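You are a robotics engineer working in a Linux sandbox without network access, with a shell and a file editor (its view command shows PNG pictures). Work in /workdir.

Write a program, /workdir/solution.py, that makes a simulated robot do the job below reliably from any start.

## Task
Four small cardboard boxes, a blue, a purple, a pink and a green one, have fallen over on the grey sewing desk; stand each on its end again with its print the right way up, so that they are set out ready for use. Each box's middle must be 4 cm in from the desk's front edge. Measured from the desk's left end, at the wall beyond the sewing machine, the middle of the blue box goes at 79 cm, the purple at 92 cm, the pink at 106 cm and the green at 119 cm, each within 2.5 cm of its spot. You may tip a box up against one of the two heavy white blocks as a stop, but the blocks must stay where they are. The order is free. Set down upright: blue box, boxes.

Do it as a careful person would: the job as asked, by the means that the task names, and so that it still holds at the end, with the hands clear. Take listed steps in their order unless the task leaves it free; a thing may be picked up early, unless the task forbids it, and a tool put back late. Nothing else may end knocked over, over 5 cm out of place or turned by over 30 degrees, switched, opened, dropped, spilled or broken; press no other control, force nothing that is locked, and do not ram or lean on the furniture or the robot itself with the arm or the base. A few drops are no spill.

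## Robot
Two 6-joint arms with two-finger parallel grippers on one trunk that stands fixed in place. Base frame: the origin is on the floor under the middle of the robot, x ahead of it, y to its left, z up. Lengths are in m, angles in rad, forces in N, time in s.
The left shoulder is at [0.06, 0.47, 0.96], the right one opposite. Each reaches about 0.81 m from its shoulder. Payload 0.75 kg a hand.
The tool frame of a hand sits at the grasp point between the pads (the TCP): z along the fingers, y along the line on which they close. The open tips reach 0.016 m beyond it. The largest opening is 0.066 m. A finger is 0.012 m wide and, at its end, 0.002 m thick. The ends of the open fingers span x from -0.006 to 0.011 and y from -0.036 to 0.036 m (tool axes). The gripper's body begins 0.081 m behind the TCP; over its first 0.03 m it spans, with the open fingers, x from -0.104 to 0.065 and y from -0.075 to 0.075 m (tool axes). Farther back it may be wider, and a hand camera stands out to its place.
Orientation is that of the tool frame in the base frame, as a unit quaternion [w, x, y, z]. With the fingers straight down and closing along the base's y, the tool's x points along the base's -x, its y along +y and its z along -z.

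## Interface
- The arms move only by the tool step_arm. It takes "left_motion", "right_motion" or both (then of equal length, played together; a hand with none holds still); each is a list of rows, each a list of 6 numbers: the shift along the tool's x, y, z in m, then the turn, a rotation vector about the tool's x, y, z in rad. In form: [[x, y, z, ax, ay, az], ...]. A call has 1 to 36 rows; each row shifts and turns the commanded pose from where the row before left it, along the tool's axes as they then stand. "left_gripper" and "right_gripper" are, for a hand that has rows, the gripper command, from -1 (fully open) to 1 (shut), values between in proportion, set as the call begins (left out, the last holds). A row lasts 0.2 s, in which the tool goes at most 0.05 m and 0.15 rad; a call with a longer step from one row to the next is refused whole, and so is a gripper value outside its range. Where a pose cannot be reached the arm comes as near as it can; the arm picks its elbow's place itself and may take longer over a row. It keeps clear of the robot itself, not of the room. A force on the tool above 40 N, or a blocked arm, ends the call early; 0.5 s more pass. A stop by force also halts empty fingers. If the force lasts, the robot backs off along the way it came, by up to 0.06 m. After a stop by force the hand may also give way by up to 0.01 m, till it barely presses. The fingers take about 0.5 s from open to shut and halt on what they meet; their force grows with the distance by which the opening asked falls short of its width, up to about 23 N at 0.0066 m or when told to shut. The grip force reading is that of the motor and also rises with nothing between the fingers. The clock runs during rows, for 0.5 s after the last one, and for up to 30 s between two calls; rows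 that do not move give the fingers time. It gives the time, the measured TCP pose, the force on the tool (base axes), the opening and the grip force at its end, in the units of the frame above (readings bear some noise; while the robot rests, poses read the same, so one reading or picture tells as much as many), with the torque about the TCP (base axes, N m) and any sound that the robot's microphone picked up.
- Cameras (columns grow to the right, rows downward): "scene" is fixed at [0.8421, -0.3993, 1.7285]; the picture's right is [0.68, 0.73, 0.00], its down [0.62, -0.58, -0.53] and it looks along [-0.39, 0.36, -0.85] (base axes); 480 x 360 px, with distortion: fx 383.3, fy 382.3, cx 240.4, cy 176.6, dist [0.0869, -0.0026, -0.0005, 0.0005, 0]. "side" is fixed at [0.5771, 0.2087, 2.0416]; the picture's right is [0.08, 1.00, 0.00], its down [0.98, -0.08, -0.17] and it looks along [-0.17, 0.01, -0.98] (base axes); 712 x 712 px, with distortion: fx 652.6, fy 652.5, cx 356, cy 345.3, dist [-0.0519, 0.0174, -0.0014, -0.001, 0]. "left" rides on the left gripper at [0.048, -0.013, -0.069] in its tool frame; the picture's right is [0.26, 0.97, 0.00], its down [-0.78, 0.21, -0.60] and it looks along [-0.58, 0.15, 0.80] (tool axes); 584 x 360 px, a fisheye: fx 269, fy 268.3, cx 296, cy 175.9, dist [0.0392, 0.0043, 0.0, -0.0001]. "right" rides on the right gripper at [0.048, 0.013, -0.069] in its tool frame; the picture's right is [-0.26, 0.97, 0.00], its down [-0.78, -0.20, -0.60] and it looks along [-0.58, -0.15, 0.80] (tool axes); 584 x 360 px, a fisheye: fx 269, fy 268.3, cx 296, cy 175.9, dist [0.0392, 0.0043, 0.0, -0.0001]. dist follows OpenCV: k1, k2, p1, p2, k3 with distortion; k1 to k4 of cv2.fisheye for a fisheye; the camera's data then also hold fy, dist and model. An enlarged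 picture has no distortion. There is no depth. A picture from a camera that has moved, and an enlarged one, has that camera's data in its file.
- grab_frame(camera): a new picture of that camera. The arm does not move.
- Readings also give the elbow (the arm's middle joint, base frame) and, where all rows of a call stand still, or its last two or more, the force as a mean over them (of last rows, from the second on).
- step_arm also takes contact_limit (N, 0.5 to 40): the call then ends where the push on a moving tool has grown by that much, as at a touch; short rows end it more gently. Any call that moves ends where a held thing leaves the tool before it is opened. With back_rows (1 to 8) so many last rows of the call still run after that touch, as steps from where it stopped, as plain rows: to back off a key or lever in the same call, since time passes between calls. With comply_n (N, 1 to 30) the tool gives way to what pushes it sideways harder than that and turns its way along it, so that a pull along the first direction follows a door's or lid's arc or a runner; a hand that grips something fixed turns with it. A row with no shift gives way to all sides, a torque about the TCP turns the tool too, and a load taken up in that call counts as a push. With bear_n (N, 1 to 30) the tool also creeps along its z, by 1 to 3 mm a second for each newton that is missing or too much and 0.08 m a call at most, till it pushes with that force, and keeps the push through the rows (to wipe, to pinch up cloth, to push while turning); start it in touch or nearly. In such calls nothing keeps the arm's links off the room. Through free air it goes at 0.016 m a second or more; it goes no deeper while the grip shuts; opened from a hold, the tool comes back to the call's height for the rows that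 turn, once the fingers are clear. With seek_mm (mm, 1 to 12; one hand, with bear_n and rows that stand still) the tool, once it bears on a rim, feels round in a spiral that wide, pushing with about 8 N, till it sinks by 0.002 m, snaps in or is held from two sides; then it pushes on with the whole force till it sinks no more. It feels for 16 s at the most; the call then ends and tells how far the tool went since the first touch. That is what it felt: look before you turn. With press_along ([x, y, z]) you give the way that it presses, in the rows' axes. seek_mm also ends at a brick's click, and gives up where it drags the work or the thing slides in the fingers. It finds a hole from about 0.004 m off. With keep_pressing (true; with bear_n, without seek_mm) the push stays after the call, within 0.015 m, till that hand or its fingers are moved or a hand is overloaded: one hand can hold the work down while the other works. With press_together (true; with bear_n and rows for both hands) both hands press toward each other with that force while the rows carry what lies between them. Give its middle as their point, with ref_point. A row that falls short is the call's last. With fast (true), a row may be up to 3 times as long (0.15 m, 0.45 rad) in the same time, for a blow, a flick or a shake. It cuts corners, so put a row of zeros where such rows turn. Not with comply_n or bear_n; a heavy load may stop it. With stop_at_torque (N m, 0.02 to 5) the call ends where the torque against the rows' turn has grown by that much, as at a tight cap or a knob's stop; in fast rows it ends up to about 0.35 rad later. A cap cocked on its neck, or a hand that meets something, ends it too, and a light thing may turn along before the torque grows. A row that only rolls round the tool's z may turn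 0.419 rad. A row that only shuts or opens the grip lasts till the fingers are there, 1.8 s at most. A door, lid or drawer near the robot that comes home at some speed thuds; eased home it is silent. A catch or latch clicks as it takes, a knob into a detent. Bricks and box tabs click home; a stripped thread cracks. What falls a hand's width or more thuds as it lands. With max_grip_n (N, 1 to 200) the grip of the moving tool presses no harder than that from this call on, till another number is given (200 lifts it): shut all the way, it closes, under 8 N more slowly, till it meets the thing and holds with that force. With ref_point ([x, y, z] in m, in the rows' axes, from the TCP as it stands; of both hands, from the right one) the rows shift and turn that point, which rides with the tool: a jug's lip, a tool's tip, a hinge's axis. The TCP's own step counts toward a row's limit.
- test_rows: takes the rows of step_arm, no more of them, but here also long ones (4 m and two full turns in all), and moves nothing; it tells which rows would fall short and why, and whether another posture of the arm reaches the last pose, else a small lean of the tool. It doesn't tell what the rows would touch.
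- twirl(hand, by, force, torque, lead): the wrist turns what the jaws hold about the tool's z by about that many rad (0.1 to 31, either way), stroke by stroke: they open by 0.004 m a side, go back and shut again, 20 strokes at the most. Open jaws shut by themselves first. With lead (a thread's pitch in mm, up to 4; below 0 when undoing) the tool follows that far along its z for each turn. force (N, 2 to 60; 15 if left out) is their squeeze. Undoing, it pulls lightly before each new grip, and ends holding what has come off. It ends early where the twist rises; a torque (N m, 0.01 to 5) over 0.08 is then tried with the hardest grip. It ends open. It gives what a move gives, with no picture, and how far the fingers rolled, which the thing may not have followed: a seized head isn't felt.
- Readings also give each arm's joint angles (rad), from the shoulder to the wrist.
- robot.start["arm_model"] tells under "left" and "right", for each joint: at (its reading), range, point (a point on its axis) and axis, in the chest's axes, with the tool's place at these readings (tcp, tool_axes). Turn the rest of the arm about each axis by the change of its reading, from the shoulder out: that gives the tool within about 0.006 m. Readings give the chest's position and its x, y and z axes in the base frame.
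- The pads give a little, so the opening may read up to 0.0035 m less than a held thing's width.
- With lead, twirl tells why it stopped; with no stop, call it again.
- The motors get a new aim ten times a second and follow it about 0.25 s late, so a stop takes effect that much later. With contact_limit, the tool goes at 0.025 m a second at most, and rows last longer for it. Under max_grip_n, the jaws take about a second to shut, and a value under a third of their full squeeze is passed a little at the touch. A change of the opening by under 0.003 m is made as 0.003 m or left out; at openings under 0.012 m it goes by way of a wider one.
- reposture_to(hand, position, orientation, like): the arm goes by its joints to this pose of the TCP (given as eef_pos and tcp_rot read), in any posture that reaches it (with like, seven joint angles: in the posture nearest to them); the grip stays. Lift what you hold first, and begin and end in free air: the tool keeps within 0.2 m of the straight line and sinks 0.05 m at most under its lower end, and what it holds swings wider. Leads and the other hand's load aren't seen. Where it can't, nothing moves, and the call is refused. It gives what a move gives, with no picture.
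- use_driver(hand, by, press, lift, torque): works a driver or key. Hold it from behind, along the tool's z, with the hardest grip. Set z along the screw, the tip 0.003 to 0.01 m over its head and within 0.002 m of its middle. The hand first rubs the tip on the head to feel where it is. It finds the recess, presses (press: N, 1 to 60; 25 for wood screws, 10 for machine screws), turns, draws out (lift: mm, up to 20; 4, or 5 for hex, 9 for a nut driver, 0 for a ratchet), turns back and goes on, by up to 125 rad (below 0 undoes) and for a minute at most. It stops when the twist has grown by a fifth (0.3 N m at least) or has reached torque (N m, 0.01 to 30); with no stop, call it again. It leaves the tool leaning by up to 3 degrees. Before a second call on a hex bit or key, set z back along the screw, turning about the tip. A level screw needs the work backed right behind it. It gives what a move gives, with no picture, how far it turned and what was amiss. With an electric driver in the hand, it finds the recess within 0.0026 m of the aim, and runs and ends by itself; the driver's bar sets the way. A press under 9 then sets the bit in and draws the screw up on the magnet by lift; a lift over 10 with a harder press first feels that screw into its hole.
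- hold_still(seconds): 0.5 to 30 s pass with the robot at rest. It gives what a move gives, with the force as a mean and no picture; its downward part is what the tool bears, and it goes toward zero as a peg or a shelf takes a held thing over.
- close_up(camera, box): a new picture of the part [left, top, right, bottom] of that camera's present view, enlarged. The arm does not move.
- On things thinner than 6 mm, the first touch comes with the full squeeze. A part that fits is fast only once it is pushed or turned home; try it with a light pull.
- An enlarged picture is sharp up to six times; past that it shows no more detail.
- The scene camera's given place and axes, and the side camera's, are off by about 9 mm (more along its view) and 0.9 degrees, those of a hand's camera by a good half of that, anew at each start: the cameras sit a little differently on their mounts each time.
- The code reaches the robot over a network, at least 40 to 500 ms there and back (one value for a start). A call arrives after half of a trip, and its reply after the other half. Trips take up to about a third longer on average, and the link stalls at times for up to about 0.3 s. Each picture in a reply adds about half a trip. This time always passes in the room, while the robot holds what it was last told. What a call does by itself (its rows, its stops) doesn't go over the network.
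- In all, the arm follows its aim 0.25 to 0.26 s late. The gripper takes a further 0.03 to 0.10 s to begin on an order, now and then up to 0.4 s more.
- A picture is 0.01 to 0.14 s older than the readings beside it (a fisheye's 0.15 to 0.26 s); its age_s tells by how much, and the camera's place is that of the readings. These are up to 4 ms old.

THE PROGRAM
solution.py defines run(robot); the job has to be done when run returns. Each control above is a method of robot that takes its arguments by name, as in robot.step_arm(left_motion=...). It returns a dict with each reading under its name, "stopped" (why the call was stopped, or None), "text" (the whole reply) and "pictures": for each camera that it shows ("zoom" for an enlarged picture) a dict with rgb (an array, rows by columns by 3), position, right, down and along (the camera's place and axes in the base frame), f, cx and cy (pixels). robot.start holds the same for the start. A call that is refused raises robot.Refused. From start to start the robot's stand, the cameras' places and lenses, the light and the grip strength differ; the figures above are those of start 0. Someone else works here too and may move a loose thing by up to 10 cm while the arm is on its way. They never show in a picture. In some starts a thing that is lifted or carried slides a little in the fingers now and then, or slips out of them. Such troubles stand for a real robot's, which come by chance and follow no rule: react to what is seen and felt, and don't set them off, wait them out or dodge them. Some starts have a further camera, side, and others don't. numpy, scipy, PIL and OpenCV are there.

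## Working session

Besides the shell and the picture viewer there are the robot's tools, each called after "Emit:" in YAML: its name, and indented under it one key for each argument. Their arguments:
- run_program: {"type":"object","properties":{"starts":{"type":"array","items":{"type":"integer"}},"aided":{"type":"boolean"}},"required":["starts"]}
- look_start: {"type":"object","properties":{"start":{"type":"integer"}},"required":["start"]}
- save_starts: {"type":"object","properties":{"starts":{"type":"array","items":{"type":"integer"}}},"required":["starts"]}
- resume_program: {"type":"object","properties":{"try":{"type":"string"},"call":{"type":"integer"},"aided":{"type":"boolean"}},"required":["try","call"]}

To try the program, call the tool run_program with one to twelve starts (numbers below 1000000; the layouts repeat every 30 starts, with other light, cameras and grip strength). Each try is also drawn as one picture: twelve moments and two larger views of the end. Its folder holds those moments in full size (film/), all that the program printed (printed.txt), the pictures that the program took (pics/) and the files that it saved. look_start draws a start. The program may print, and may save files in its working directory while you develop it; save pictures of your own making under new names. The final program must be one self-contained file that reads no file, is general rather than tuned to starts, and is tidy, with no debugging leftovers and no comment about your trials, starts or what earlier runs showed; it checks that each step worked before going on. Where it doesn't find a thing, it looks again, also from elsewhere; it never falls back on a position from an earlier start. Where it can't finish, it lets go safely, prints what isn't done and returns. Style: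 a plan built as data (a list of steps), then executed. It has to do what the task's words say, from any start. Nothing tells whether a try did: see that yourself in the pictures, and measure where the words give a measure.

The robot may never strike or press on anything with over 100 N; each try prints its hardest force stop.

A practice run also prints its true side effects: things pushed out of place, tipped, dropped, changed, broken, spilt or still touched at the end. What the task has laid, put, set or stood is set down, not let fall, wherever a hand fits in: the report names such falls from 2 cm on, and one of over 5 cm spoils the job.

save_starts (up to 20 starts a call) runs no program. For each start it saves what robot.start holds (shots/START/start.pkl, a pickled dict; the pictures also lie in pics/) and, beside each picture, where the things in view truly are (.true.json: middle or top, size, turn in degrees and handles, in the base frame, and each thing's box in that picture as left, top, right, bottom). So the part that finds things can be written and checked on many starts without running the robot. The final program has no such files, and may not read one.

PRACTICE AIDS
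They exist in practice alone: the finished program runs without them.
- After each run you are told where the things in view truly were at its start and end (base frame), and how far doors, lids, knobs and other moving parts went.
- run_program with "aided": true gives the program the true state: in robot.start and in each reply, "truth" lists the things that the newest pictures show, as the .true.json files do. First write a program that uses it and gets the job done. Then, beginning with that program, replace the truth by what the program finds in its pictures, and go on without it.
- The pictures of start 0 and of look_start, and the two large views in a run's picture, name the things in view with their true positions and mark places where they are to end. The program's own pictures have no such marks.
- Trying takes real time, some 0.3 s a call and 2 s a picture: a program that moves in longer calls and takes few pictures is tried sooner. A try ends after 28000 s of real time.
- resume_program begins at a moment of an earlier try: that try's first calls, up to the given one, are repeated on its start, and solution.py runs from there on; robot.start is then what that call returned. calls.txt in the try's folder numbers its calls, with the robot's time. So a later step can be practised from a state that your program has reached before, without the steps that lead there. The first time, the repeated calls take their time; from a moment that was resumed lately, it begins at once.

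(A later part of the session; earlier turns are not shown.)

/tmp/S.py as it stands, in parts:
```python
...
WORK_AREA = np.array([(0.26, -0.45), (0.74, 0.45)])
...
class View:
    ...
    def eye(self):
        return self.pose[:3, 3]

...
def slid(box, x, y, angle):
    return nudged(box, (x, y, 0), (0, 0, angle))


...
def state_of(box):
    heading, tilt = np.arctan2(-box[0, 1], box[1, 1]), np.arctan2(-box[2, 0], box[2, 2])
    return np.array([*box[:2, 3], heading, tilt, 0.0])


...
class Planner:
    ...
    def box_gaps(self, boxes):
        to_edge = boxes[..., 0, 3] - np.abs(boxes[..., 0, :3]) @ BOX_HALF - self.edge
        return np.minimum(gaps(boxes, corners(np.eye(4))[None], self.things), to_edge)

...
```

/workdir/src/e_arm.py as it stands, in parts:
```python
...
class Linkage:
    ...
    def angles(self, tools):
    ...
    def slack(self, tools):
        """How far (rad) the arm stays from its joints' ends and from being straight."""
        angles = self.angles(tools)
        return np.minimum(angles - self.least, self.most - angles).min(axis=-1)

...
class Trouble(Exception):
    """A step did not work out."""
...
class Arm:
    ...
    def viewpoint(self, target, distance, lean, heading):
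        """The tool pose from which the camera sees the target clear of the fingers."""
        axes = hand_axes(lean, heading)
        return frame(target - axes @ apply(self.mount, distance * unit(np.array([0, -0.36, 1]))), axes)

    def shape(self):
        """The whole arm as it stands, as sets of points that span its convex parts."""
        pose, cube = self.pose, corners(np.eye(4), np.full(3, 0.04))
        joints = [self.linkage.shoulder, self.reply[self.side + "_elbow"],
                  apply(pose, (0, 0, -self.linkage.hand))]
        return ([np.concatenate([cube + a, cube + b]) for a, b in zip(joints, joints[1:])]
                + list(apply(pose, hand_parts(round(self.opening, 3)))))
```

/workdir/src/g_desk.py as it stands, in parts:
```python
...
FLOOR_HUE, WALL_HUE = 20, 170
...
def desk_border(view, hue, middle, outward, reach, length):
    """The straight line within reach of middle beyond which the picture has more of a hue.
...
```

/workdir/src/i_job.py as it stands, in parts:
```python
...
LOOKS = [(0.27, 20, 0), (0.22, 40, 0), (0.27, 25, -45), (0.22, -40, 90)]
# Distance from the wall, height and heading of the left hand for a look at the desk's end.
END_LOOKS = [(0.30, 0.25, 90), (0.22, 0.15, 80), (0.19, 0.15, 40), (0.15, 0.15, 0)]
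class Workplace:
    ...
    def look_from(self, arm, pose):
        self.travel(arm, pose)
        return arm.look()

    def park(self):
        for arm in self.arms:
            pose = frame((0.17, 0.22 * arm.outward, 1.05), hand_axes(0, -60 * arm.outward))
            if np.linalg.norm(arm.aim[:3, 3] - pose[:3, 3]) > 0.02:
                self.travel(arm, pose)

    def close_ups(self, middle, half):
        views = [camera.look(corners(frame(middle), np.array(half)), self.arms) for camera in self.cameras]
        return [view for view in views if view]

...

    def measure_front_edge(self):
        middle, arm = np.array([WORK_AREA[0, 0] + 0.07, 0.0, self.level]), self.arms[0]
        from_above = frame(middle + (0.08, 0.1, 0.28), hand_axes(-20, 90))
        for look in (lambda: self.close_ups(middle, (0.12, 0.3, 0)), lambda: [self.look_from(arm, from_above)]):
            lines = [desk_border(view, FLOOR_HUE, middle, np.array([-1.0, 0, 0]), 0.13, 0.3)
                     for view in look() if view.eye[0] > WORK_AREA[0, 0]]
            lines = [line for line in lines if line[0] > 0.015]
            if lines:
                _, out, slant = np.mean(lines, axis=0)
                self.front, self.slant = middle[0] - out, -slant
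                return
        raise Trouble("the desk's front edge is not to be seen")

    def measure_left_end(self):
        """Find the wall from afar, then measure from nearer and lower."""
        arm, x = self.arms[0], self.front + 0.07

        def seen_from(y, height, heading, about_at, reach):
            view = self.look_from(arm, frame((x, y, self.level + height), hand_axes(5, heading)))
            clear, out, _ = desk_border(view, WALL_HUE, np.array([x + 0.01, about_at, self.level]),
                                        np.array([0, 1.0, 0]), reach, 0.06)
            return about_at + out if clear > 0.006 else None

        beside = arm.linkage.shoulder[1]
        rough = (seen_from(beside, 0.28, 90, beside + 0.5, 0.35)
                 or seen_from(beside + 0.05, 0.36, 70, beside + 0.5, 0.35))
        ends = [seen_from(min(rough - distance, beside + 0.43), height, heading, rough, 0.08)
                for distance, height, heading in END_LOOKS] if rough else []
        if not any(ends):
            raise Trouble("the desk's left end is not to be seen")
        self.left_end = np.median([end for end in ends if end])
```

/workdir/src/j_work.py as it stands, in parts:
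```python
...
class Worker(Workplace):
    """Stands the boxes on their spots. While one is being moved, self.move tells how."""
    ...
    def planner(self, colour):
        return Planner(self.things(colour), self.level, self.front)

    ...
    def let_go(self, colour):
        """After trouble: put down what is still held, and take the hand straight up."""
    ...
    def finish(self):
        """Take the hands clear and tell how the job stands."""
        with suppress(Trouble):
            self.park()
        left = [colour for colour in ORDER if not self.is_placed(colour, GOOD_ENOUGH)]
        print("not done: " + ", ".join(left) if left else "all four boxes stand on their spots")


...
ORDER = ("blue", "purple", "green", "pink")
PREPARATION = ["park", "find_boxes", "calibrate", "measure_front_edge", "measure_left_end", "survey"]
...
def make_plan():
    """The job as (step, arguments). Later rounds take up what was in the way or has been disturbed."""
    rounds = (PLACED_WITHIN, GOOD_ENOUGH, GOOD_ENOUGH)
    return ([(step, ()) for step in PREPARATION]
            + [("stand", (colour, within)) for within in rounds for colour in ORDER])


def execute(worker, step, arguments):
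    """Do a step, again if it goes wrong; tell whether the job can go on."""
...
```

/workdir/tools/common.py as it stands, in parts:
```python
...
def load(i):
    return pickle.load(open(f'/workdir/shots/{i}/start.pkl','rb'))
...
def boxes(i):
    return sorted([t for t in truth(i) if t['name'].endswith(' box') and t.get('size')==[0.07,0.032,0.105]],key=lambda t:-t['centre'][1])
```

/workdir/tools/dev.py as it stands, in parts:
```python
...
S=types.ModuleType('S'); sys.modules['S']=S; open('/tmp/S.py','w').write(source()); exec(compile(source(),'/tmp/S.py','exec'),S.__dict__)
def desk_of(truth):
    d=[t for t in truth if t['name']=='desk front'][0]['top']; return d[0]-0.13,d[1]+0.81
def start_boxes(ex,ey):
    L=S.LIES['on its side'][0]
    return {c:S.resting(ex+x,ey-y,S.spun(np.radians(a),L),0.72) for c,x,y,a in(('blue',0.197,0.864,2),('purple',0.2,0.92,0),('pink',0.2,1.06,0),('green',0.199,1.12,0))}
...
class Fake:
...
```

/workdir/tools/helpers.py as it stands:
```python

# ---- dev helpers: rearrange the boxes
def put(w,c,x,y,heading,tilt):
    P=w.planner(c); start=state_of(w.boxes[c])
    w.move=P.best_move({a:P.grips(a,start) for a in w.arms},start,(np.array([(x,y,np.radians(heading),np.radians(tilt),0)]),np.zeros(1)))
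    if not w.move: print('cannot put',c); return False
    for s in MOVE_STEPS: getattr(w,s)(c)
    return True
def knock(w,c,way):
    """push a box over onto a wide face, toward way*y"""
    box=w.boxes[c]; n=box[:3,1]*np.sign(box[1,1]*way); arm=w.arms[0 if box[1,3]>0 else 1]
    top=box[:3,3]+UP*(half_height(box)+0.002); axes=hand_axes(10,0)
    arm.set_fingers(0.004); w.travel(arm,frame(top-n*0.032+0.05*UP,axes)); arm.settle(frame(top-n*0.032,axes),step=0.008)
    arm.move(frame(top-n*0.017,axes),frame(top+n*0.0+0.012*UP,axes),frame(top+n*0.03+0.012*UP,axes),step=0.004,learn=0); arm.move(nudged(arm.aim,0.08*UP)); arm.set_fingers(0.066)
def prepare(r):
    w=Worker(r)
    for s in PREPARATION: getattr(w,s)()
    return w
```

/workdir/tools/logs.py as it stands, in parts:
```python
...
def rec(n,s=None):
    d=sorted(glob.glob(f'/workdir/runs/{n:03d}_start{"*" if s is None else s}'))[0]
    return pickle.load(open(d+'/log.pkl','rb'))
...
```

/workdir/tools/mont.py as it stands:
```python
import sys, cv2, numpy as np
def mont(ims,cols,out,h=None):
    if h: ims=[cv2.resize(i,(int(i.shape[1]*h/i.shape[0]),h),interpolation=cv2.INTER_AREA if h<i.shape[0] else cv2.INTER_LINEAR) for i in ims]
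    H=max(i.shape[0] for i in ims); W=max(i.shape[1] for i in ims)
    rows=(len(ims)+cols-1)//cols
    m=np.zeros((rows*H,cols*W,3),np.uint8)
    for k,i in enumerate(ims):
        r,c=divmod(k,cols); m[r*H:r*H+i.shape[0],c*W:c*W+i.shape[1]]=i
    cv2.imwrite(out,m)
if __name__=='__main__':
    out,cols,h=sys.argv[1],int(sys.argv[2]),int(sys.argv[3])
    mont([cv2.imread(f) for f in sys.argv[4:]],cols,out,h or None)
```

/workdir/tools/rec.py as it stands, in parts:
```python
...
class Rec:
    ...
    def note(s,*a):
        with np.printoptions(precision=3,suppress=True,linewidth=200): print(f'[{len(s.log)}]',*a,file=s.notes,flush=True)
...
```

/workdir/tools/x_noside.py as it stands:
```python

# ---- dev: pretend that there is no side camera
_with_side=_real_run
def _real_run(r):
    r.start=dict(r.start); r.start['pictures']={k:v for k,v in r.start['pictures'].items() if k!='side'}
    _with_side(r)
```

Emit:
run_program:
  starts: [24,25,26,27,28,29,30,31]
  aided: true

```text
start 24: the program ran to its end; ended at 348 s after 180 calls; force stops 0; side effects: none; picture: runs/020_start24/film.png
truly, at the start (base frame, m): fabric dye box middle [0.487, 0.126, 0.755], turned 92.0 degrees; desk front top [0.42, 0.18, 0.72], turned -90.0 degrees; fabric dye box middle [0.489, -0.13, 0.755], turned 88.0 degrees; fabric dye box middle [0.49, 0.07, 0.755], turned 159.0 degrees; colour sheets box middle [0.49, -0.07, 0.755], turned -167.0 degrees; salt block middle [0.59, 0.1, 0.75], turned -90.0 degrees; salt block middle [0.59, -0.1, 0.75], turned -90.0 degrees; clothes peg middle [0.585, 0.179, 0.725], turned -74.0 degrees; clothes peg jaw middle [0.594, 0.18, 0.725], turned to -0.0 degrees (shut 0.0, open 18.0); clothes peg middle [0.615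, 0.179, 0.725], turned -82.0 degrees; fabric-wrapped button blank middle [0.59, 0.28, 0.723], turned -90.0 degrees
truly, at the end (base frame, m): fabric dye box middle [0.33, 0.193, 0.772], turned 90.0 degrees; desk front top [0.42, 0.18, 0.72], turned -90.0 degrees; fabric dye box middle [0.31, -0.207, 0.772], turned -91.0 degrees; fabric dye box middle [0.324, 0.067, 0.772], turned -90.0 degrees; colour sheets box middle [0.316, -0.076, 0.772], turned -91.0 degrees
truly, parts that move: clothes peg jaw turns from 0 (shut) to 18 (open) degrees: -0 at the start, -0 to -0 on the way, -0 at the end; clothes peg jaw turns from 0 (shut) to 18 (open) degrees: -0 at the start, -0 to -0 on the way, -0 at the end; right sewing drawer slides from 0 (shut) to 360 (open) mm: 0 at the start, 0 to 0 on the way, 0 at the end; clothes peg jaw turns from 0 (shut) to 18 (open) degrees: -0 at the start, -0 to -0 on the way, -0 at the end; clothes peg jaw turns from 0 (shut) to 18 (open) degrees: -0 at the start, -0 to -0 on the way, -0 at the end; contact plate of the iron dock slides from 0 (shut) to 4 (open) mm: -0 at the start, -0 to -0 on the way, -0 at the end; stitch dial turns from 0 (shut) to 180 (open) degrees: 0 at the start, 0 to 0 on the way, 0 at the end; clutch dial turns from 0 (shut) to 90 (open) degrees: 0 at the start, 0 to 0 on the way, 0 at the end
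all four boxes stand on their spots

start 25: the program ran to its end; ended at 314 s after 183 calls; force stops 0; side effects: none; picture: runs/020_start25/film.png
truly, at the start (base frame, m): fabric dye box middle [0.487, 0.126, 0.755], turned 92.0 degrees; desk front top [0.42, 0.18, 0.72], turned -90.0 degrees; fabric dye box middle [0.489, -0.13, 0.755], turned 88.0 degrees; fabric dye box middle [0.49, 0.07, 0.755], turned 159.0 degrees; colour sheets box middle [0.49, -0.07, 0.755], turned -167.0 degrees
truly, at the end (base frame, m): fabric dye box middle [0.329, 0.2, 0.772], turned 90.0 degrees; desk front top [0.42, 0.18, 0.72], turned -90.0 degrees; fabric dye box middle [0.331, -0.199, 0.772], turned -90.0 degrees; fabric dye box middle [0.332, 0.069, 0.772], turned 89.0 degrees; colour sheets box middle [0.331, -0.07, 0.772], turned -90.0 degrees
truly, parts that move: clothes peg jaw turns from 0 (shut) to 18 (open) degrees: -0 at the start, -0 to -0 on the way, -0 at the end; right sewing drawer slides from 0 (shut) to 360 (open) mm: 0 at the start, 0 to 0 on the way, 0 at the end; clothes peg jaw turns from 0 (shut) to 18 (open) degrees: -0 at the start, -0 to -0 on the way, -0 at the end; clothes peg jaw turns from 0 (shut) to 18 (open) degrees: -0 at the start, -0 to -0 on the way, -0 at the end; contact plate of the iron dock slides from 0 (shut) to 4 (open) mm: -0 at the start, -0 to -0 on the way, -0 at the end; stitch dial turns from 0 (shut) to 180 (open) degrees: 0 at the start, 0 to 0 on the way, 0 at the end; clutch dial turns from 0 (shut) to 90 (open) degrees: 0 at the start, 0 to 0 on the way, 0 at the end; sewing machine switch turns from 0 (shut) to 50 (open) degrees: -0 at the start, -0 to -0 on the way, -0 at the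 end
all four boxes stand on their spots

start 26: the program ran to its end; ended at 304 s after 178 calls; force stops 0; side effects: none; picture: runs/020_start26/film.png
truly, at the start (base frame, m): fabric dye box middle [0.487, 0.126, 0.755], turned -88.0 degrees; desk front top [0.42, 0.18, 0.72], turned -90.0 degrees; fabric dye box middle [0.489, -0.13, 0.755], turned 88.0 degrees; fabric dye box middle [0.49, 0.07, 0.755], turned 159.0 degrees; colour sheets box middle [0.49, -0.07, 0.755], turned -167.0 degrees
truly, at the end (base frame, m): fabric dye box middle [0.33, 0.199, 0.772], turned 90.0 degrees; desk front top [0.42, 0.18, 0.72], turned -90.0 degrees; fabric dye box middle [0.333, -0.199, 0.772], turned -90.0 degrees; fabric dye box middle [0.332, 0.07, 0.772], turned -104.0 degrees; colour sheets box middle [0.333, -0.069, 0.772], turned -90.0 degrees
truly, parts that move: clothes peg jaw turns from 0 (shut) to 18 (open) degrees: -0 at the start, -0 to -0 on the way, -0 at the end; right sewing drawer slides from 0 (shut) to 360 (open) mm: 0 at the start, 0 to 0 on the way, 0 at the end; clothes peg jaw turns from 0 (shut) to 18 (open) degrees: -0 at the start, -0 to -0 on the way, -0 at the end; clothes peg jaw turns from 0 (shut) to 18 (open) degrees: -0 at the start, -0 to -0 on the way, -0 at the end; contact plate of the iron dock slides from 0 (shut) to 4 (open) mm: -0 at the start, -0 to -0 on the way, -0 at the end; stitch dial turns from 0 (shut) to 180 (open) degrees: 0 at the start, 0 to 0 on the way, 0 at the end; clutch dial turns from 0 (shut) to 90 (open) degrees: 0 at the start, 0 to 0 on the way, 0 at the end; sewing machine switch turns from 0 (shut) to 50 (open) degrees: -0 at the start, -0 to -0 on the way, -0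 at the end
all four boxes stand on their spots

start 27: the program ran to its end; ended at 492 s after 233 calls; force stops 0; side effects: none; picture: runs/020_start27/film.png
truly, at the start (base frame, m): fabric dye box middle [0.487, 0.126, 0.755], turned -88.0 degrees; desk front top [0.42, 0.18, 0.72], turned -90.0 degrees; fabric dye box middle [0.489, -0.13, 0.755], turned 88.0 degrees; fabric dye box middle [0.49, 0.07, 0.755], turned 159.0 degrees; colour sheets box middle [0.49, -0.07, 0.755], turned -167.0 degrees; salt block middle [0.59, 0.1, 0.75], turned -90.0 degrees; clothes peg middle [0.585, 0.179, 0.725], turned -74.0 degrees; clothes peg jaw middle [0.594, 0.18, 0.725], turned to -0.0 degrees (shut 0.0, open 18.0)
truly, at the end (base frame, m): fabric dye box middle [0.33, 0.202, 0.772], turned 90.0 degrees; desk front top [0.42, 0.18, 0.72], turned -90.0 degrees; fabric dye box middle [0.331, -0.196, 0.772], turned -90.0 degrees; fabric dye box middle [0.33, 0.073, 0.772], turned 90.0 degrees; colour sheets box middle [0.332, -0.071, 0.772], turned -89.0 degrees
truly, parts that move: clothes peg jaw turns from 0 (shut) to 18 (open) degrees: -0 at the start, -0 to -0 on the way, -0 at the end; clothes peg jaw turns from 0 (shut) to 18 (open) degrees: -0 at the start, -0 to -0 on the way, -0 at the end; right sewing drawer slides from 0 (shut) to 360 (open) mm: 0 at the start, 0 to 0 on the way, 0 at the end; clothes peg jaw turns from 0 (shut) to 18 (open) degrees: -0 at the start, -0 to -0 on the way, -0 at the end; clothes peg jaw turns from 0 (shut) to 18 (open) degrees: -0 at the start, -0 to -0 on the way, -0 at the end; contact plate of the iron dock slides from 0 (shut) to 4 (open) mm: -0 at the start, -0 to -0 on the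 way, -0 at the end; stitch dial turns from 0 (shut) to 180 (open) degrees: 0 at the start, 0 to 0 on the way, 0 at the end; clutch dial turns from 0 (shut) to 90 (open) degrees: 0 at the start, 0 to 0 on the way, 0 at the end
there is no way to move the blue box
all four boxes stand on their spots

start 28: the program ran to its end; ended at 411 s after 251 calls; force stops 0; side effects: none; picture: runs/020_start28/film.png
truly, at the start (base frame, m): fabric dye box middle [0.487, 0.126, 0.755], turned -88.0 degrees; desk front top [0.42, 0.18, 0.72], turned -90.0 degrees; fabric dye box middle [0.489, -0.13, 0.755], turned 88.0 degrees; fabric dye box middle [0.49, 0.07, 0.755], turned 159.0 degrees; colour sheets box middle [0.49, -0.07, 0.755], turned -167.0 degrees; salt block middle [0.59, -0.1, 0.75], turned -90.0 degrees
truly, at the end (base frame, m): fabric dye box middle [0.329, 0.216, 0.772], turned -90.0 degrees; desk front top [0.42, 0.18, 0.72], turned -90.0 degrees; fabric dye box middle [0.331, -0.188, 0.772], turned -90.0 degrees; fabric dye box middle [0.331, 0.082, 0.772], turned -90.0 degrees; colour sheets box middle [0.33, -0.054, 0.772], turned -90.0 degrees
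truly, parts that move: clothes peg jaw turns from 0 (shut) to 18 (open) degrees: -0 at the start, -0 to -0 on the way, -0 at the end; right sewing drawer slides from 0 (shut) to 360 (open) mm: 0 at the start, 0 to 0 on the way, 0 at the end; clothes peg jaw turns from 0 (shut) to 18 (open) degrees: -0 at the start, -0 to -0 on the way, -0 at the end; clothes peg jaw turns from 0 (shut) to 18 (open) degrees: -0 at the start, -0 to -0 on the way, -0 at the end; contact plate of the iron dock slides from 0 (shut) to 4 (open) mm: -0 at the start, -0 to -0 on the way, -0 at the end; stitch dial turns from 0 (shut) to 180 (open) degrees: 0 at the start, 0 to 0 on the way, 0 at the end; clutch dial turns from 0 (shut) to 90 (open) degrees: 0 at the start, 0 to 0 on the way, 0 at the end; sewing machine switch turns from 0 (shut) to 50 (open) degrees: -0 at the start, -0 to -0 on the way, -0 at the end
the right arm was stopped in row 5 (right hand): the held thing left the tool; looking again
all four boxes stand on their spots

start 29: the program ran to its end; ended at 311 s after 189 calls; force stops 0; side effects: none; picture: runs/020_start29/film.png
truly, at the start (base frame, m): fabric dye box middle [0.487, 0.126, 0.755], turned 92.0 degrees; desk front top [0.42, 0.18, 0.72], turned -90.0 degrees; fabric dye box middle [0.489, -0.13, 0.755], turned 88.0 degrees; fabric dye box middle [0.49, 0.07, 0.755], turned 159.0 degrees; colour sheets box middle [0.49, -0.07, 0.755], turned -167.0 degrees; salt block middle [0.59, -0.1, 0.75], turned -90.0 degrees
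truly, at the end (base frame, m): fabric dye box middle [0.329, 0.208, 0.772], turned 90.0 degrees; desk front top [0.42, 0.18, 0.72], turned -90.0 degrees; fabric dye box middle [0.332, -0.193, 0.772], turned -90.0 degrees; fabric dye box middle [0.332, 0.078, 0.772], turned 30.0 degrees; colour sheets box middle [0.329, -0.063, 0.772], turned -90.0 degrees
truly, parts that move: clothes peg jaw turns from 0 (shut) to 18 (open) degrees: -0 at the start, -0 to -0 on the way, -0 at the end; right sewing drawer slides from 0 (shut) to 360 (open) mm: 0 at the start, 0 to 0 on the way, 0 at the end; clothes peg jaw turns from 0 (shut) to 18 (open) degrees: -0 at the start, -0 to -0 on the way, -0 at the end; clothes peg jaw turns from 0 (shut) to 18 (open) degrees: -0 at the start, -0 to -0 on the way, -0 at the end; contact plate of the iron dock slides from 0 (shut) to 4 (open) mm: -0 at the start, -0 to -0 on the way, -0 at the end; stitch dial turns from 0 (shut) to 180 (open) degrees: 0 at the start, 0 to 0 on the way, 0 at the end; clutch dial turns from 0 (shut) to 90 (open) degrees: 0 at the start, 0 to 0 on the way, 0 at the end; sewing machine switch turns from 0 (shut) to 50 (open) degrees: -0 at the start, -0 to -0 on the way, -0 at the end
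all four boxes stand on their spots

start 30: the program ran to its end; ended at 394 s after 177 calls; force stops 0; side effects: none; picture: runs/020_start30/film.png
truly, at the start (base frame, m): fabric dye box middle [0.537, 0.176, 0.755], turned 92.0 degrees; desk front top [0.47, 0.23, 0.72], turned -90.0 degrees; fabric dye box middle [0.539, -0.08, 0.755], turned 88.0 degrees; fabric dye box middle [0.54, 0.12, 0.755], turned 159.0 degrees; colour sheets box middle [0.54, -0.02, 0.755], turned -167.0 degrees; salt block middle [0.64, 0.15, 0.75], turned -90.0 degrees; clothes peg middle [0.635, 0.229, 0.725], turned -74.0 degrees; clothes peg jaw middle [0.644, 0.23, 0.725], turned to -0.0 degrees (shut 0.0, open 18.0); fabric-wrapped button blank middle [0.64, 0.33, 0.723], turned -90.0 degrees; clothes peg middle [0.665, 0.229, 0.725], turned -82.0 degrees; stitch dial middle [0.728, 0.505, 0.945], turned to 0.0 degrees (shut 0.0, open 180.0); clothes peg jaw middle [0.674, 0.228, 0.725], turned to -0.0 degrees (shut 0.0, open 18.0)
truly, at the end (base frame, m): fabric dye box middle [0.387, 0.244, 0.772], turned 90.0 degrees; desk front top [0.47, 0.23, 0.72], turned -90.0 degrees; fabric dye box middle [0.384, -0.156, 0.772], turned -90.0 degrees; fabric dye box middle [0.385, 0.116, 0.772], turned -90.0 degrees; colour sheets box middle [0.383, -0.025, 0.772], turned -90.0 degrees
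truly, parts that move: clothes peg jaw turns from 0 (shut) to 18 (open) degrees: -0 at the start, -0 to -0 on the way, -0 at the end; stitch dial turns from 0 (shut) to 180 (open) degrees: 0 at the start, 0 to 0 on the way, 0 at the end; clothes peg jaw turns from 0 (shut) to 18 (open) degrees: -0 at the start, -0 to -0 on the way, -0 at the end; right sewing drawer slides from 0 (shut) to 360 (open) mm: 0 at the start, 0 to 0 on the way, 0 at the end; clothes peg jaw turns from 0 (shut) to 18 (open) degrees: -0 at the start, -0 to -0 on the way, -0 at the end; contact plate of the iron dock slides from 0 (shut) to 4 (open) mm: -0 at the start, -0 to -0 on the way, -0 at the end; clutch dial turns from 0 (shut) to 90 (open) degrees: 0 at the start, 0 to 0 on the way, 0 at the end; sewing machine handwheel turns from 0 (shut) to 360 (open) degrees: -0 at the start, -0 to -0 on the way, -0 at the end
all four boxes stand on their spots

start 31: the program ran to its end; ended at 340 s after 202 calls; force stops 0; side effects: none; picture: runs/020_start31/film.png
truly, at the start (base frame, m): fabric dye box middle [0.487, 0.176, 0.755], turned -88.0 degrees; desk front top [0.42, 0.23, 0.72], turned -90.0 degrees; fabric dye box middle [0.489, -0.08, 0.755], turned 88.0 degrees; fabric dye box middle [0.49, 0.12, 0.755], turned 159.0 degrees; colour sheets box middle [0.49, -0.02, 0.755], turned -167.0 degrees; salt block middle [0.59, 0.15, 0.75], turned -90.0 degrees; clothes peg middle [0.585, 0.229, 0.725], turned -74.0 degrees
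truly, at the end (base frame, m): fabric dye box middle [0.333, 0.261, 0.772], turned 89.0 degrees; desk front top [0.42, 0.23, 0.72], turned -90.0 degrees; fabric dye box middle [0.338, -0.138, 0.772], turned -90.0 degrees; fabric dye box middle [0.332, 0.131, 0.772], turned -90.0 degrees; colour sheets box middle [0.333, -0.01, 0.772], turned -90.0 degrees
truly, parts that move: clothes peg jaw turns from 0 (shut) to 18 (open) degrees: -0 at the start, -0 to -0 on the way, -0 at the end; right sewing drawer slides from 0 (shut) to 360 (open) mm: 0 at the start, 0 to 0 on the way, 0 at the end; clothes peg jaw turns from 0 (shut) to 18 (open) degrees: -0 at the start, -0 to -0 on the way, -0 at the end; clothes peg jaw turns from 0 (shut) to 18 (open) degrees: -0 at the start, -0 to -0 on the way, -0 at the end; contact plate of the iron dock slides from 0 (shut) to 4 (open) mm: -0 at the start, -0 to -0 on the way, -0 at the end; stitch dial turns from 0 (shut) to 180 (open) degrees: 0 at the start, 0 to 0 on the way, 0 at the end; clutch dial turns from 0 (shut) to 90 (open) degrees: 0 at the start, 0 to 0 on the way, 0 at the end; sewing machine handwheel turns from 0 (shut) to 360 (open) degrees: -0 at the start, -0 to -0 on the way, -0 at the end
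the right arm was stopped in row 6 (right hand): the held thing left the tool; looking again
all four boxes stand on their spots
```

```bash
cd /workdir && python3 tools/brief.py 20 | cut -c1-190
```

```text
24 map [-9.  2. -4.] lv -3 edge -18 end -4 [-9 -9 -3  1] 0.016 off 7 7 15 21  |  3.28l30->-60/13 1.85l60->-30/23 2.11r40->-50/13 2.02r60->-30/13
      [17] register left ['blue', 'purple']
      [146] best_of pink 0.77 survey 
25 map [ 2. -1. -2.] lv -2 edge 3 end -2 [-6 -5  3  5] 0.015 off 1 2 1 1  |  2.79l30->-60/13 1.69l70->-20/23 2.06r40->-50/13 1.80r70->-20/23
      [82] best_of purple 0.77 hover purple
      [112] best_of purple 0.74 survey 
      [145] best_of blue 0.77 survey 
      [145] best_of purple 0.71 survey 
      [150] best_of pink 0.77 hover pink
      [180] best_of blue 0.77 survey 
      [180] best_of green 0.72 survey 
      [180] best_of purple 0.70 survey 
26 map [-9. -6. -3.] lv -3 edge -8 end -6 [0 2 1 0] 0.012 off 1 2 3 3  |  2.74l30->-60/13 1.74l60->-30/23 2.10r40->-50/13 2.04r60->-30/13
27 map [-6. -1. -3.] lv -3 edge -5 end 2 [-1  1  4  7] 0.017 off 2 3 2 4  |  5.73l30->-60/18 2.81l0->0/23 None None 1.29l-40->50/18 2.03r40->-50/13 1.99r70->-20/23 0.62r-22->-20/15 1.16l30->
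      [77] TROUBLE in choose_move there is no way to move the blue box
      [77] TROUBLE in stand there is no way to move the blue box
      [144] best_of pink 0.70 survey 
      [169] fit_held pink 0.69 moved [ 0.6  0.  -1.6] 2.5 open 0.0312 F 7.8 err [-6.   0.2 -4. ] yaw -29.0 tilt 14 mine 17 hand [-1.2  1.6  0.7] low 17
      [172] fit_held pink 0.71 moved [0.1 0.  0.5] -1.0 open 0.0312 F 8.6 err [-6.5  0.7 -5.2] yaw -24.0 tilt 6 mine 7 hand [-0.7  1.   1. ] low 16
      [175] fit_held pink 0.83 moved [7.6 0.  3.1] -1.5 open 0.0312 F 8.2 err [-6.3  3.5 -9.3] yaw -90.0 tilt 3 mine 2 hand [ 0.6 -1.3 -0.7] low 12
      [181] fit_held pink 0.69 moved [-5.   0.  -2.2] 0.9 open 0.0312 F 8.1 err [-5.9  0.3 -4.6] yaw -76.0 tilt 2 mine 1 hand [1.6 2.5 1.2] low 18
      [184] fit_held pink 0.83 moved [6.  0.  3.2] -1.0 open 0.0312 F 8.4 err [ -7.2   3.2 -10.1] yaw -87.0 tilt 2 mine 1 hand [ 0.6 -0.9 -0.4] low 12
28 map [-7. -5. -2.] lv -2 edge -6 end 8 [ 9 12 14 16] 0.012 off 16 12 16 12  |  5.82l30->-60/18 2.79l0->0/23 0.85l50->-40/23 1.35l60->-30/23 2.01r40->-50/13 0.45r-11->-43/7 0.29r-10->-10/23
      [163] fit_held green 0.73 moved [ 0.3  0.  -0.1] 0.2 open 0.0311 F 9.0 err [-6.8 -4.1 -2.8] yaw 178.0 tilt 90 mine 90 hand [-2.7 -0.2 -0.5] low 13
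      [169] fit_held green 0.89 moved [ 7.1  0.  14.4] -6.6 open 0.0315 F 9.6 err [-5.5 -4.  -1.8] yaw -54.0 tilt 32 mine 32 hand [0.5 1.9 0.4] low -0
      [179] TROUBLE in move the right arm was stopped in row 5 (right hand): the held thing left the tool
      [179] TROUBLE in carry the right arm was stopped in row 5 (right hand): the held thing left the tool
      [221] best_of pink 0.76 hover pink
29 map [-1. -3. -2.] lv -2 edge 0 end 6 [ 4  5 14 12] 0.013 off 8 8 7 7  |  3.46l30->-60/18 1.52l60->-30/23 3.33l29->-42/-3 1.96r40->-50/13 1.73r70->-20/23
      [100] fit_held purple 0.85 moved [27.1  0.  -3.3] 11.9 open 0.0309 F 8.2 err [-0.6 -0.5 -4.2] yaw 13.0 tilt 71 mine 71 hand [-0.8  1.6 -1.9] low -2
      [121] best_of blue 0.77 survey 
      [154] best_of pink 0.75 survey 
      [157] best_of pink 0.73 hover pink
30 map [ 1.  8. -0.] lv -0 edge 7 end 2 [-10  -8  -4   4] 0.018 off 9 6 6 7  |  3.55l30->-60/13 1.66l60->-30/23 1.99r40->-50/13 2.43r60->-30/13
      [17] register left ['blue', 'purple']
      [46] best_of blue 0.77 hover blue
31 map [-3. -3. -1.] lv -1 edge 2 end 8 [ 6  9 13 15] 0.015 off 11 11 10 14  |  3.76l30->-60/13 1.00l60->-30/23 1.98r40->-50/13 1.03r-50->40/23 2.54r70->-20/23
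      [127] TROUBLE in move the right arm was stopped in row 6 (right hand): the held thing left the tool
      [127] TROUBLE in carry the right arm was stopped in row 6 (right hand): the held thing left the tool
      [169] best_of pink 0.77 hover pink
```

```bash
cd /workdir; for s in 24 25 26 27 28 29 30 31; do grep -B1 "measure_front_edge" runs/020_start$s/notes.txt | cut -c1-90 | tr '\n' ' '; echo; done; cat tools/m.py tools/logs.py; python3 - <<'E'
import sys; sys.path.insert(0,'/workdir/tools')
from dev import *
ims=[]
for s in (24,30,31,25):
    st,log=rec(20,s)
    for tag,name,k,rep in log:
        if tag.startswith('measure_front') and name=='close_up':
            p=rep['pictures']['zoom']; print(s,p['position'],p['rgb'].shape); im=p['rgb'][:,:,::-1]; ims.append(cv2.resize(im,(int(im.shape[1]*400/im.shape[0]),400)))
W=max(sum(i.shape[1] for i in ims[:2]),sum(i.shape[1] for i in ims[2:])); row=lambda L:np.pad(np.hstack(L),((0,0),(0,W-sum(i.shape[1] for i in L)),(0,0)))
cv2.imwrite('/workdir/view/m.png',np.vstack([row(ims[:2]),row(ims[2:])]))
E
```

```text
[30] desk_border [ 0.027  0.058 -0.04 ] cpu 0.1 [30] measure_front_edge 0.2720 0.040 cpu 0.2 
[30] desk_border [0.051 0.037 0.   ] cpu 0.1 [30] measure_front_edge 0.2930 -0.000 cpu 0.1 
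[30] desk_border [ 0.061  0.048 -0.01 ] cpu 0.1 [30] measure_front_edge 0.2820 0.010 cpu 0.1 
[30] desk_border [0.049 0.045 0.   ] cpu 0.1 [30] measure_front_edge 0.2850 -0.000 cpu 0.2 
[31] desk_border [0.05  0.046 0.   ] cpu 0.1 [31] measure_front_edge 0.2840 -0.000 cpu 0.2 
[30] desk_border [0.042 0.04  0.   ] cpu 0.1 [30] measure_front_edge 0.2900 -0.000 cpu 0.2 
[29] desk_border [ 0.036 -0.017  0.01 ] cpu 0.1 [29] measure_front_edge 0.3470 -0.010 cpu 0.2 
[30] desk_border [0.036 0.038 0.01 ] cpu 0.1 [30] measure_front_edge 0.2920 -0.010 cpu 0.2 
import sys; sys.path.insert(0,'/workdir/tools')
from logs import *; from mont import mont
n,s,a,b=map(int,sys.argv[1:5]); cams=sys.argv[5].split(',')
st,log=rec(n,s)
ims=[label(p,str(i)) for i,tag,name,p in shots(log) if a<=i<=b and log[i][2]['camera'] in cams]
mont(ims[:12],4,'/workdir/view/m.png',240)
import pickle, glob, numpy as np, cv2
def run(n):
    d=sorted(glob.glob(f'/workdir/runs/{n:03d}_*'))[0]
    return pickle.load(open(d+'/log.pkl','rb'))
def pics(log,pre):
    out=[]
    for tag,rep,cmd in log:
        if tag.startswith(pre) and rep.get('pictures'):
            out.append((list(rep['pictures'].values())[0],rep))
    return out
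def run_s(n,s):
    return pickle.load(open(f'/workdir/runs/{n:03d}_start{s}/log.pkl','rb'))
def rec(n,s=None):
    d=sorted(glob.glob(f'/workdir/runs/{n:03d}_start{"*" if s is None else s}'))[0]
    return pickle.load(open(d+'/log.pkl','rb'))
def shots(log):
    return [(i,tag,name,list(rep['pictures'].values())[0]) for i,(tag,name,k,rep) in enumerate(log) if rep.get('pictures')]
def label(p,text):
    im=np.ascontiguousarray(p['rgb'][:,:,::-1]); cv2.putText(im,text,(5,20),0,0.6,(0,255,255),2); return im
24 [ 0.687 -0.351  1.851] (358, 480, 3)
30 [ 0.949 -0.398  1.652] (358, 480, 3)
31 [ 0.793 -0.455  1.679] (358, 480, 3)
25 [0.598 0.765 1.85 ] (358, 480, 3)
```

View /workdir/view/m.png

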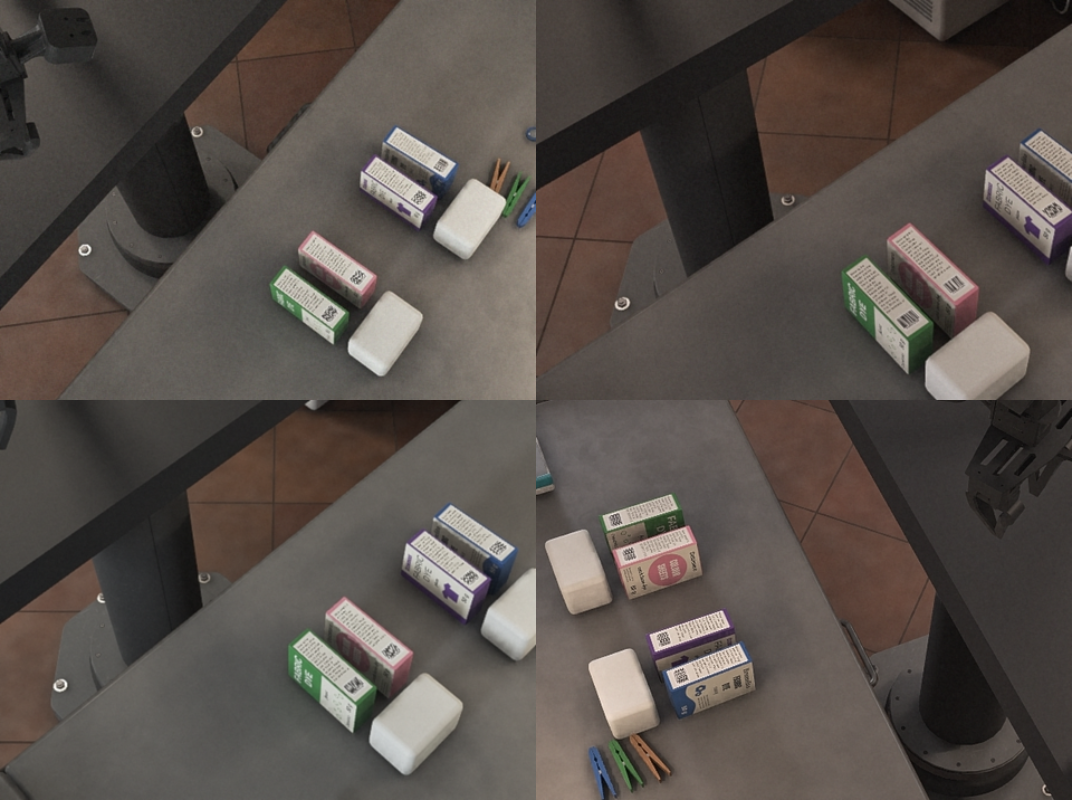

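```bash
cd /workdir && cat > tools/replay.py <<'E'
import sys; sys.path.insert(0,'/workdir/tools')
from dev import *
class Replay:
    class Refused(Exception): pass
    def __init__(s,n,start,side=True):
        s.start,s.log=rec(n,start); s.i=0; s.start=dict(s.start)
        if not any(k.get('camera')=='side' for _,_,k,_ in s.log): s.start['pictures']={k:v for k,v in s.start['pictures'].items() if k!='side'}
    def __getattr__(s,name):
        def call(**k):
            tag,n,kk,rep=s.log[s.i]; assert n==name and kk.get('camera')==k.get('camera'),(s.i,n,name); s.i+=1; return rep
        return call
E
cat > /tmp/e.py <<'E'
import sys; sys.path.insert(0,'/workdir/tools')
from replay import *
import multiprocessing as mp
def one(a):
    r=Replay(*a); w=S.Worker(r); V=[]; lf=w.look_from
    w.look_from=lambda *a:(V.append(lf(*a)),V[-1])[1]
    for s in S.PREPARATION[:3]: getattr(w,s)()
    ex,ey=desk_of(r.start['truth']); err=np.mean([w.boxes[c][:3,3]-b[:3,3] for c,b in start_boxes(ex,ey).items()],axis=0)
    mid=np.array([0.33,0,w.level]); out=f'{a[1]} '
    for v in w.close_ups(mid,(0.12,0.3,0))+V:
        c,o,sl=S.desk_border(v,S.FLOOR_HUE,mid,np.array([-1.,0,0]),0.13,0.3)
        out+=f'| {(v.eye[0]-ex)*100:.0f} {c*1000:.0f} {(0.33-o-ex-err[0])*1000:.0f} {sl*100:.0f} '
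    return out
with mp.Pool(2) as p: print('\n'.join(p.map(one,[(20,s) for s in range(24,32)],1)))
E
OMP_NUM_THREADS=1 python3 /tmp/e.py
```

```text
24 | 39 27 -9 -4 | 5 7 145 -4 | 1 7 139 -5 | 5 31 -3 3 | 21 45 -0 1 | 2 6 157 -5 | 1 3 140 3 | 5 21 133 -5 | 21 28 3 2 
25 | 31 51 1 0 | 5 11 140 -5 | 1 6 134 -5 | 6 36 -4 4 | 22 48 2 1 | 4 9 16 -4 | 2 2 138 5 | 6 5 -88 3 | 22 30 4 0 
26 | 54 61 1 -1 | 4 9 133 -4 | 1 6 137 -4 | 5 27 -5 2 | 21 45 2 0 | 3 5 135 4 | 1 4 142 1 | 5 14 131 -4 | 21 34 4 1 
27 | 46 49 1 0 | 3 14 7 3 | 1 6 137 -5 | 5 32 1 0 | 21 45 2 1 | 2 5 157 -5 | 1 2 133 5 | 5 21 134 -5 | 21 22 3 4 
28 | 39 50 1 0 | 5 21 3 2 | 1 6 142 -5 | 5 31 -3 3 | 21 46 1 1 | 2 5 153 -5 | 1 3 136 5 | 5 18 131 -5 | 21 33 4 1 
29 | 26 42 1 0 | 5 13 144 5 | 1 7 137 -5 | 6 39 -3 3 | 22 39 3 1 | 4 5 7 0 | 1 3 136 5 | 6 15 132 -3 | 21 31 6 1 
30 | 60 36 6 1 | 7 0 110 -5 | 2 0 51 -5 | 6 38 2 0 | 22 44 2 1 | 3 6 15 -2 | 2 0 53 5 | 6 7 -9 -5 | 22 32 5 3 
31 | 50 36 5 1 | 5 13 135 -5 | 2 8 136 -5 | 5 45 1 1 | 21 40 3 1 | 3 14 18 -5 | 1 2 139 5 | 6 14 136 0 | 21 32 5 0 
```

```bash
cd /workdir && python3 - <<'E'
def cut(s,a,b):
    i=s.index(a); j=s.index(b,i) if b else len(s); return s[:i]+s[j:]
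def rep(s,a,b):
    assert s.count(a)==1,a; return s.replace(a,b)
p='src/i_job.py'; s=open(p).read()
s=cut(s,"    def measure_front_edge(self):","    def measure_left_end(")
s=rep(s,"    def measure_left_end(",'''    def edge_points(self, arm):
        """Where the room's cameras and this hand's camera see the front edge on the arm's side."""
        middle = np.array([WORK_AREA[0, 0] + 0.07, 0.2 * arm.outward, self.level])
        views = self.close_ups(middle, (0.12, 0.12, 0))
        for distance, lean in EDGE_LOOKS:
            pose = arm.viewpoint(middle + (0.08, 0, 0), distance, lean, 90 * arm.outward)
            views.append(self.look_from(arm, pose))
        self.park()
        lines = [desk_border(view, FLOOR_HUE, middle, np.array([-1.0, 0, 0]), 0.13, 0.11)
                 for view in views if view.eye[0] > middle[0]]
        return [middle[:2] - (out, 0) for clear, out, _ in lines if clear > 0.02]

    def measure_front_edge(self):
        ends = [np.median(points, axis=0) for points in map(self.edge_points, self.arms) if points]
        if not ends:
            raise Trouble("the desk's front edge is not to be seen")
        x, y = np.transpose(ends)
        self.slant = np.clip((x[0] - x[-1]) / 0.4, -0.03, 0.03)
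        self.front = np.mean(x - self.slant * y)

    def measure_left_end(''')
s=rep(s,"# Distance from the wall,","# Distance and lean of a hand that looks along the front edge.\nEDGE_LOOKS = [(0.3, -15), (0.24, -35)]\n# Distance from the wall,")
open(p,'w').write(s)
E
cat > /tmp/e.py <<'E'
import sys; sys.path.insert(0,'/workdir/tools')
from dev import *
W=S.Worker(Fake(pickle.load(open('/workdir/shots/0/start.pkl','rb'))))
for a in W.arms:
    for d,l in S.EDGE_LOOKS:
        p=a.viewpoint(np.array([0.41,0.2*a.outward,0.72]),d,l,90*a.outward); print(a.side,p[:3,3],(p@a.mount)[:3,3],a.linkage.slack(p),a.linkage.angles(p))
E
python3 /tmp/e.py; cat > tools/x_prep.py <<'E'

# ---- dev: only the first measurements
def _real_run(r):
    w=Worker(r)
    for s in PREPARATION[:4]: getattr(w,s)()
E
```

```text
left [0.419 0.221 0.939] [0.432 0.193 1.019] 0.7973313437761229 [-0.502  0.434  1.496 -0.258  1.097 -1.968]
left [0.414 0.276 0.862] [0.428 0.276 0.947] 0.563094562135332 [-0.221  0.489  1.831 -0.828  0.863 -1.222]
right [ 0.419 -0.221  0.94 ] [ 0.432 -0.193  1.019] 0.798172057449607 [0.502 0.433 1.496 0.258 1.098 1.968]
right [ 0.414 -0.276  0.863] [ 0.427 -0.277  0.947] 0.5639104290194377 [0.221 0.488 1.831 0.827 0.864 1.223]
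```

```bash
cd /workdir && sed -i 's/^EDGE_LOOKS = .*/EDGE_LOOKS = [(0.3, -10), (0.28, 10)]/' src/i_job.py && grep -n EDGE_LOOKS src/i_job.py && python3 /tmp/e.py && cat > tools/x_moved.py <<'E'

# ---- dev: move a box with the robot, then go on with the old belief
def _real_run(r):
    w=prepare(r); rng=np.random.default_rng(int(abs(w.left_end)*1e7))
    plan=make_plan()[len(PREPARATION):]; done=int(rng.integers(4))
    for step,args in plan[:done]: execute(w,step,args)
    old=dict(w.boxes)
    for _ in range(200):
        c=ORDER[int(rng.choice([done,done,int(rng.integers(4))]))]; a=rng.uniform(0,2*np.pi); d=rng.uniform(0.02,0.1)
        b=slid(w.boxes[c],d*np.cos(a),d*np.sin(a),rng.uniform(-0.5,0.5)); s=state_of(b)
        if w.planner(c).box_gaps(b)>0.01 and b[0,3]<w.front+0.23:
            try:
                if put(w,c,s[0],s[1],*np.degrees(s[2:4])): break
            except Trouble: w.let_go(c); break
    w.park(); r.note('MOVED',c,'after',done,'by',round(d,3),s); print('moved',c,'after',done,'by',round(d,3)); w.boxes=old
    for step,args in plan[done:]:
        if not execute(w,step,args): break
    w.finish()
E
tools/mk.sh tools/rec.py tools/trace.py tools/helpers.py tools/x_moved.py tools/x_noside.py
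```

```text
9:EDGE_LOOKS = [(0.3, -10), (0.28, 10)]
145:        for distance, lean in EDGE_LOOKS:
left [0.419 0.202 0.94 ] [0.432 0.167 1.017] 0.8296257442585278 [-0.576  0.487  1.401 -0.159  1.163 -2.09 ]
left [0.417 0.135 0.91 ] [0.431 0.076 0.97 ] 0.5288203440738508 [-0.802  0.808  0.981  0.122  1.479 -2.391]
right [ 0.419 -0.202  0.941] [ 0.432 -0.167  1.017] 0.829111468362195 [0.577 0.486 1.401 0.159 1.164 2.091]
right [ 0.417 -0.135  0.91 ] [ 0.43  -0.076  0.97 ] 0.5284250361793461 [ 0.802  0.807  0.981 -0.122  1.48   2.392]
1645 solution.py
```

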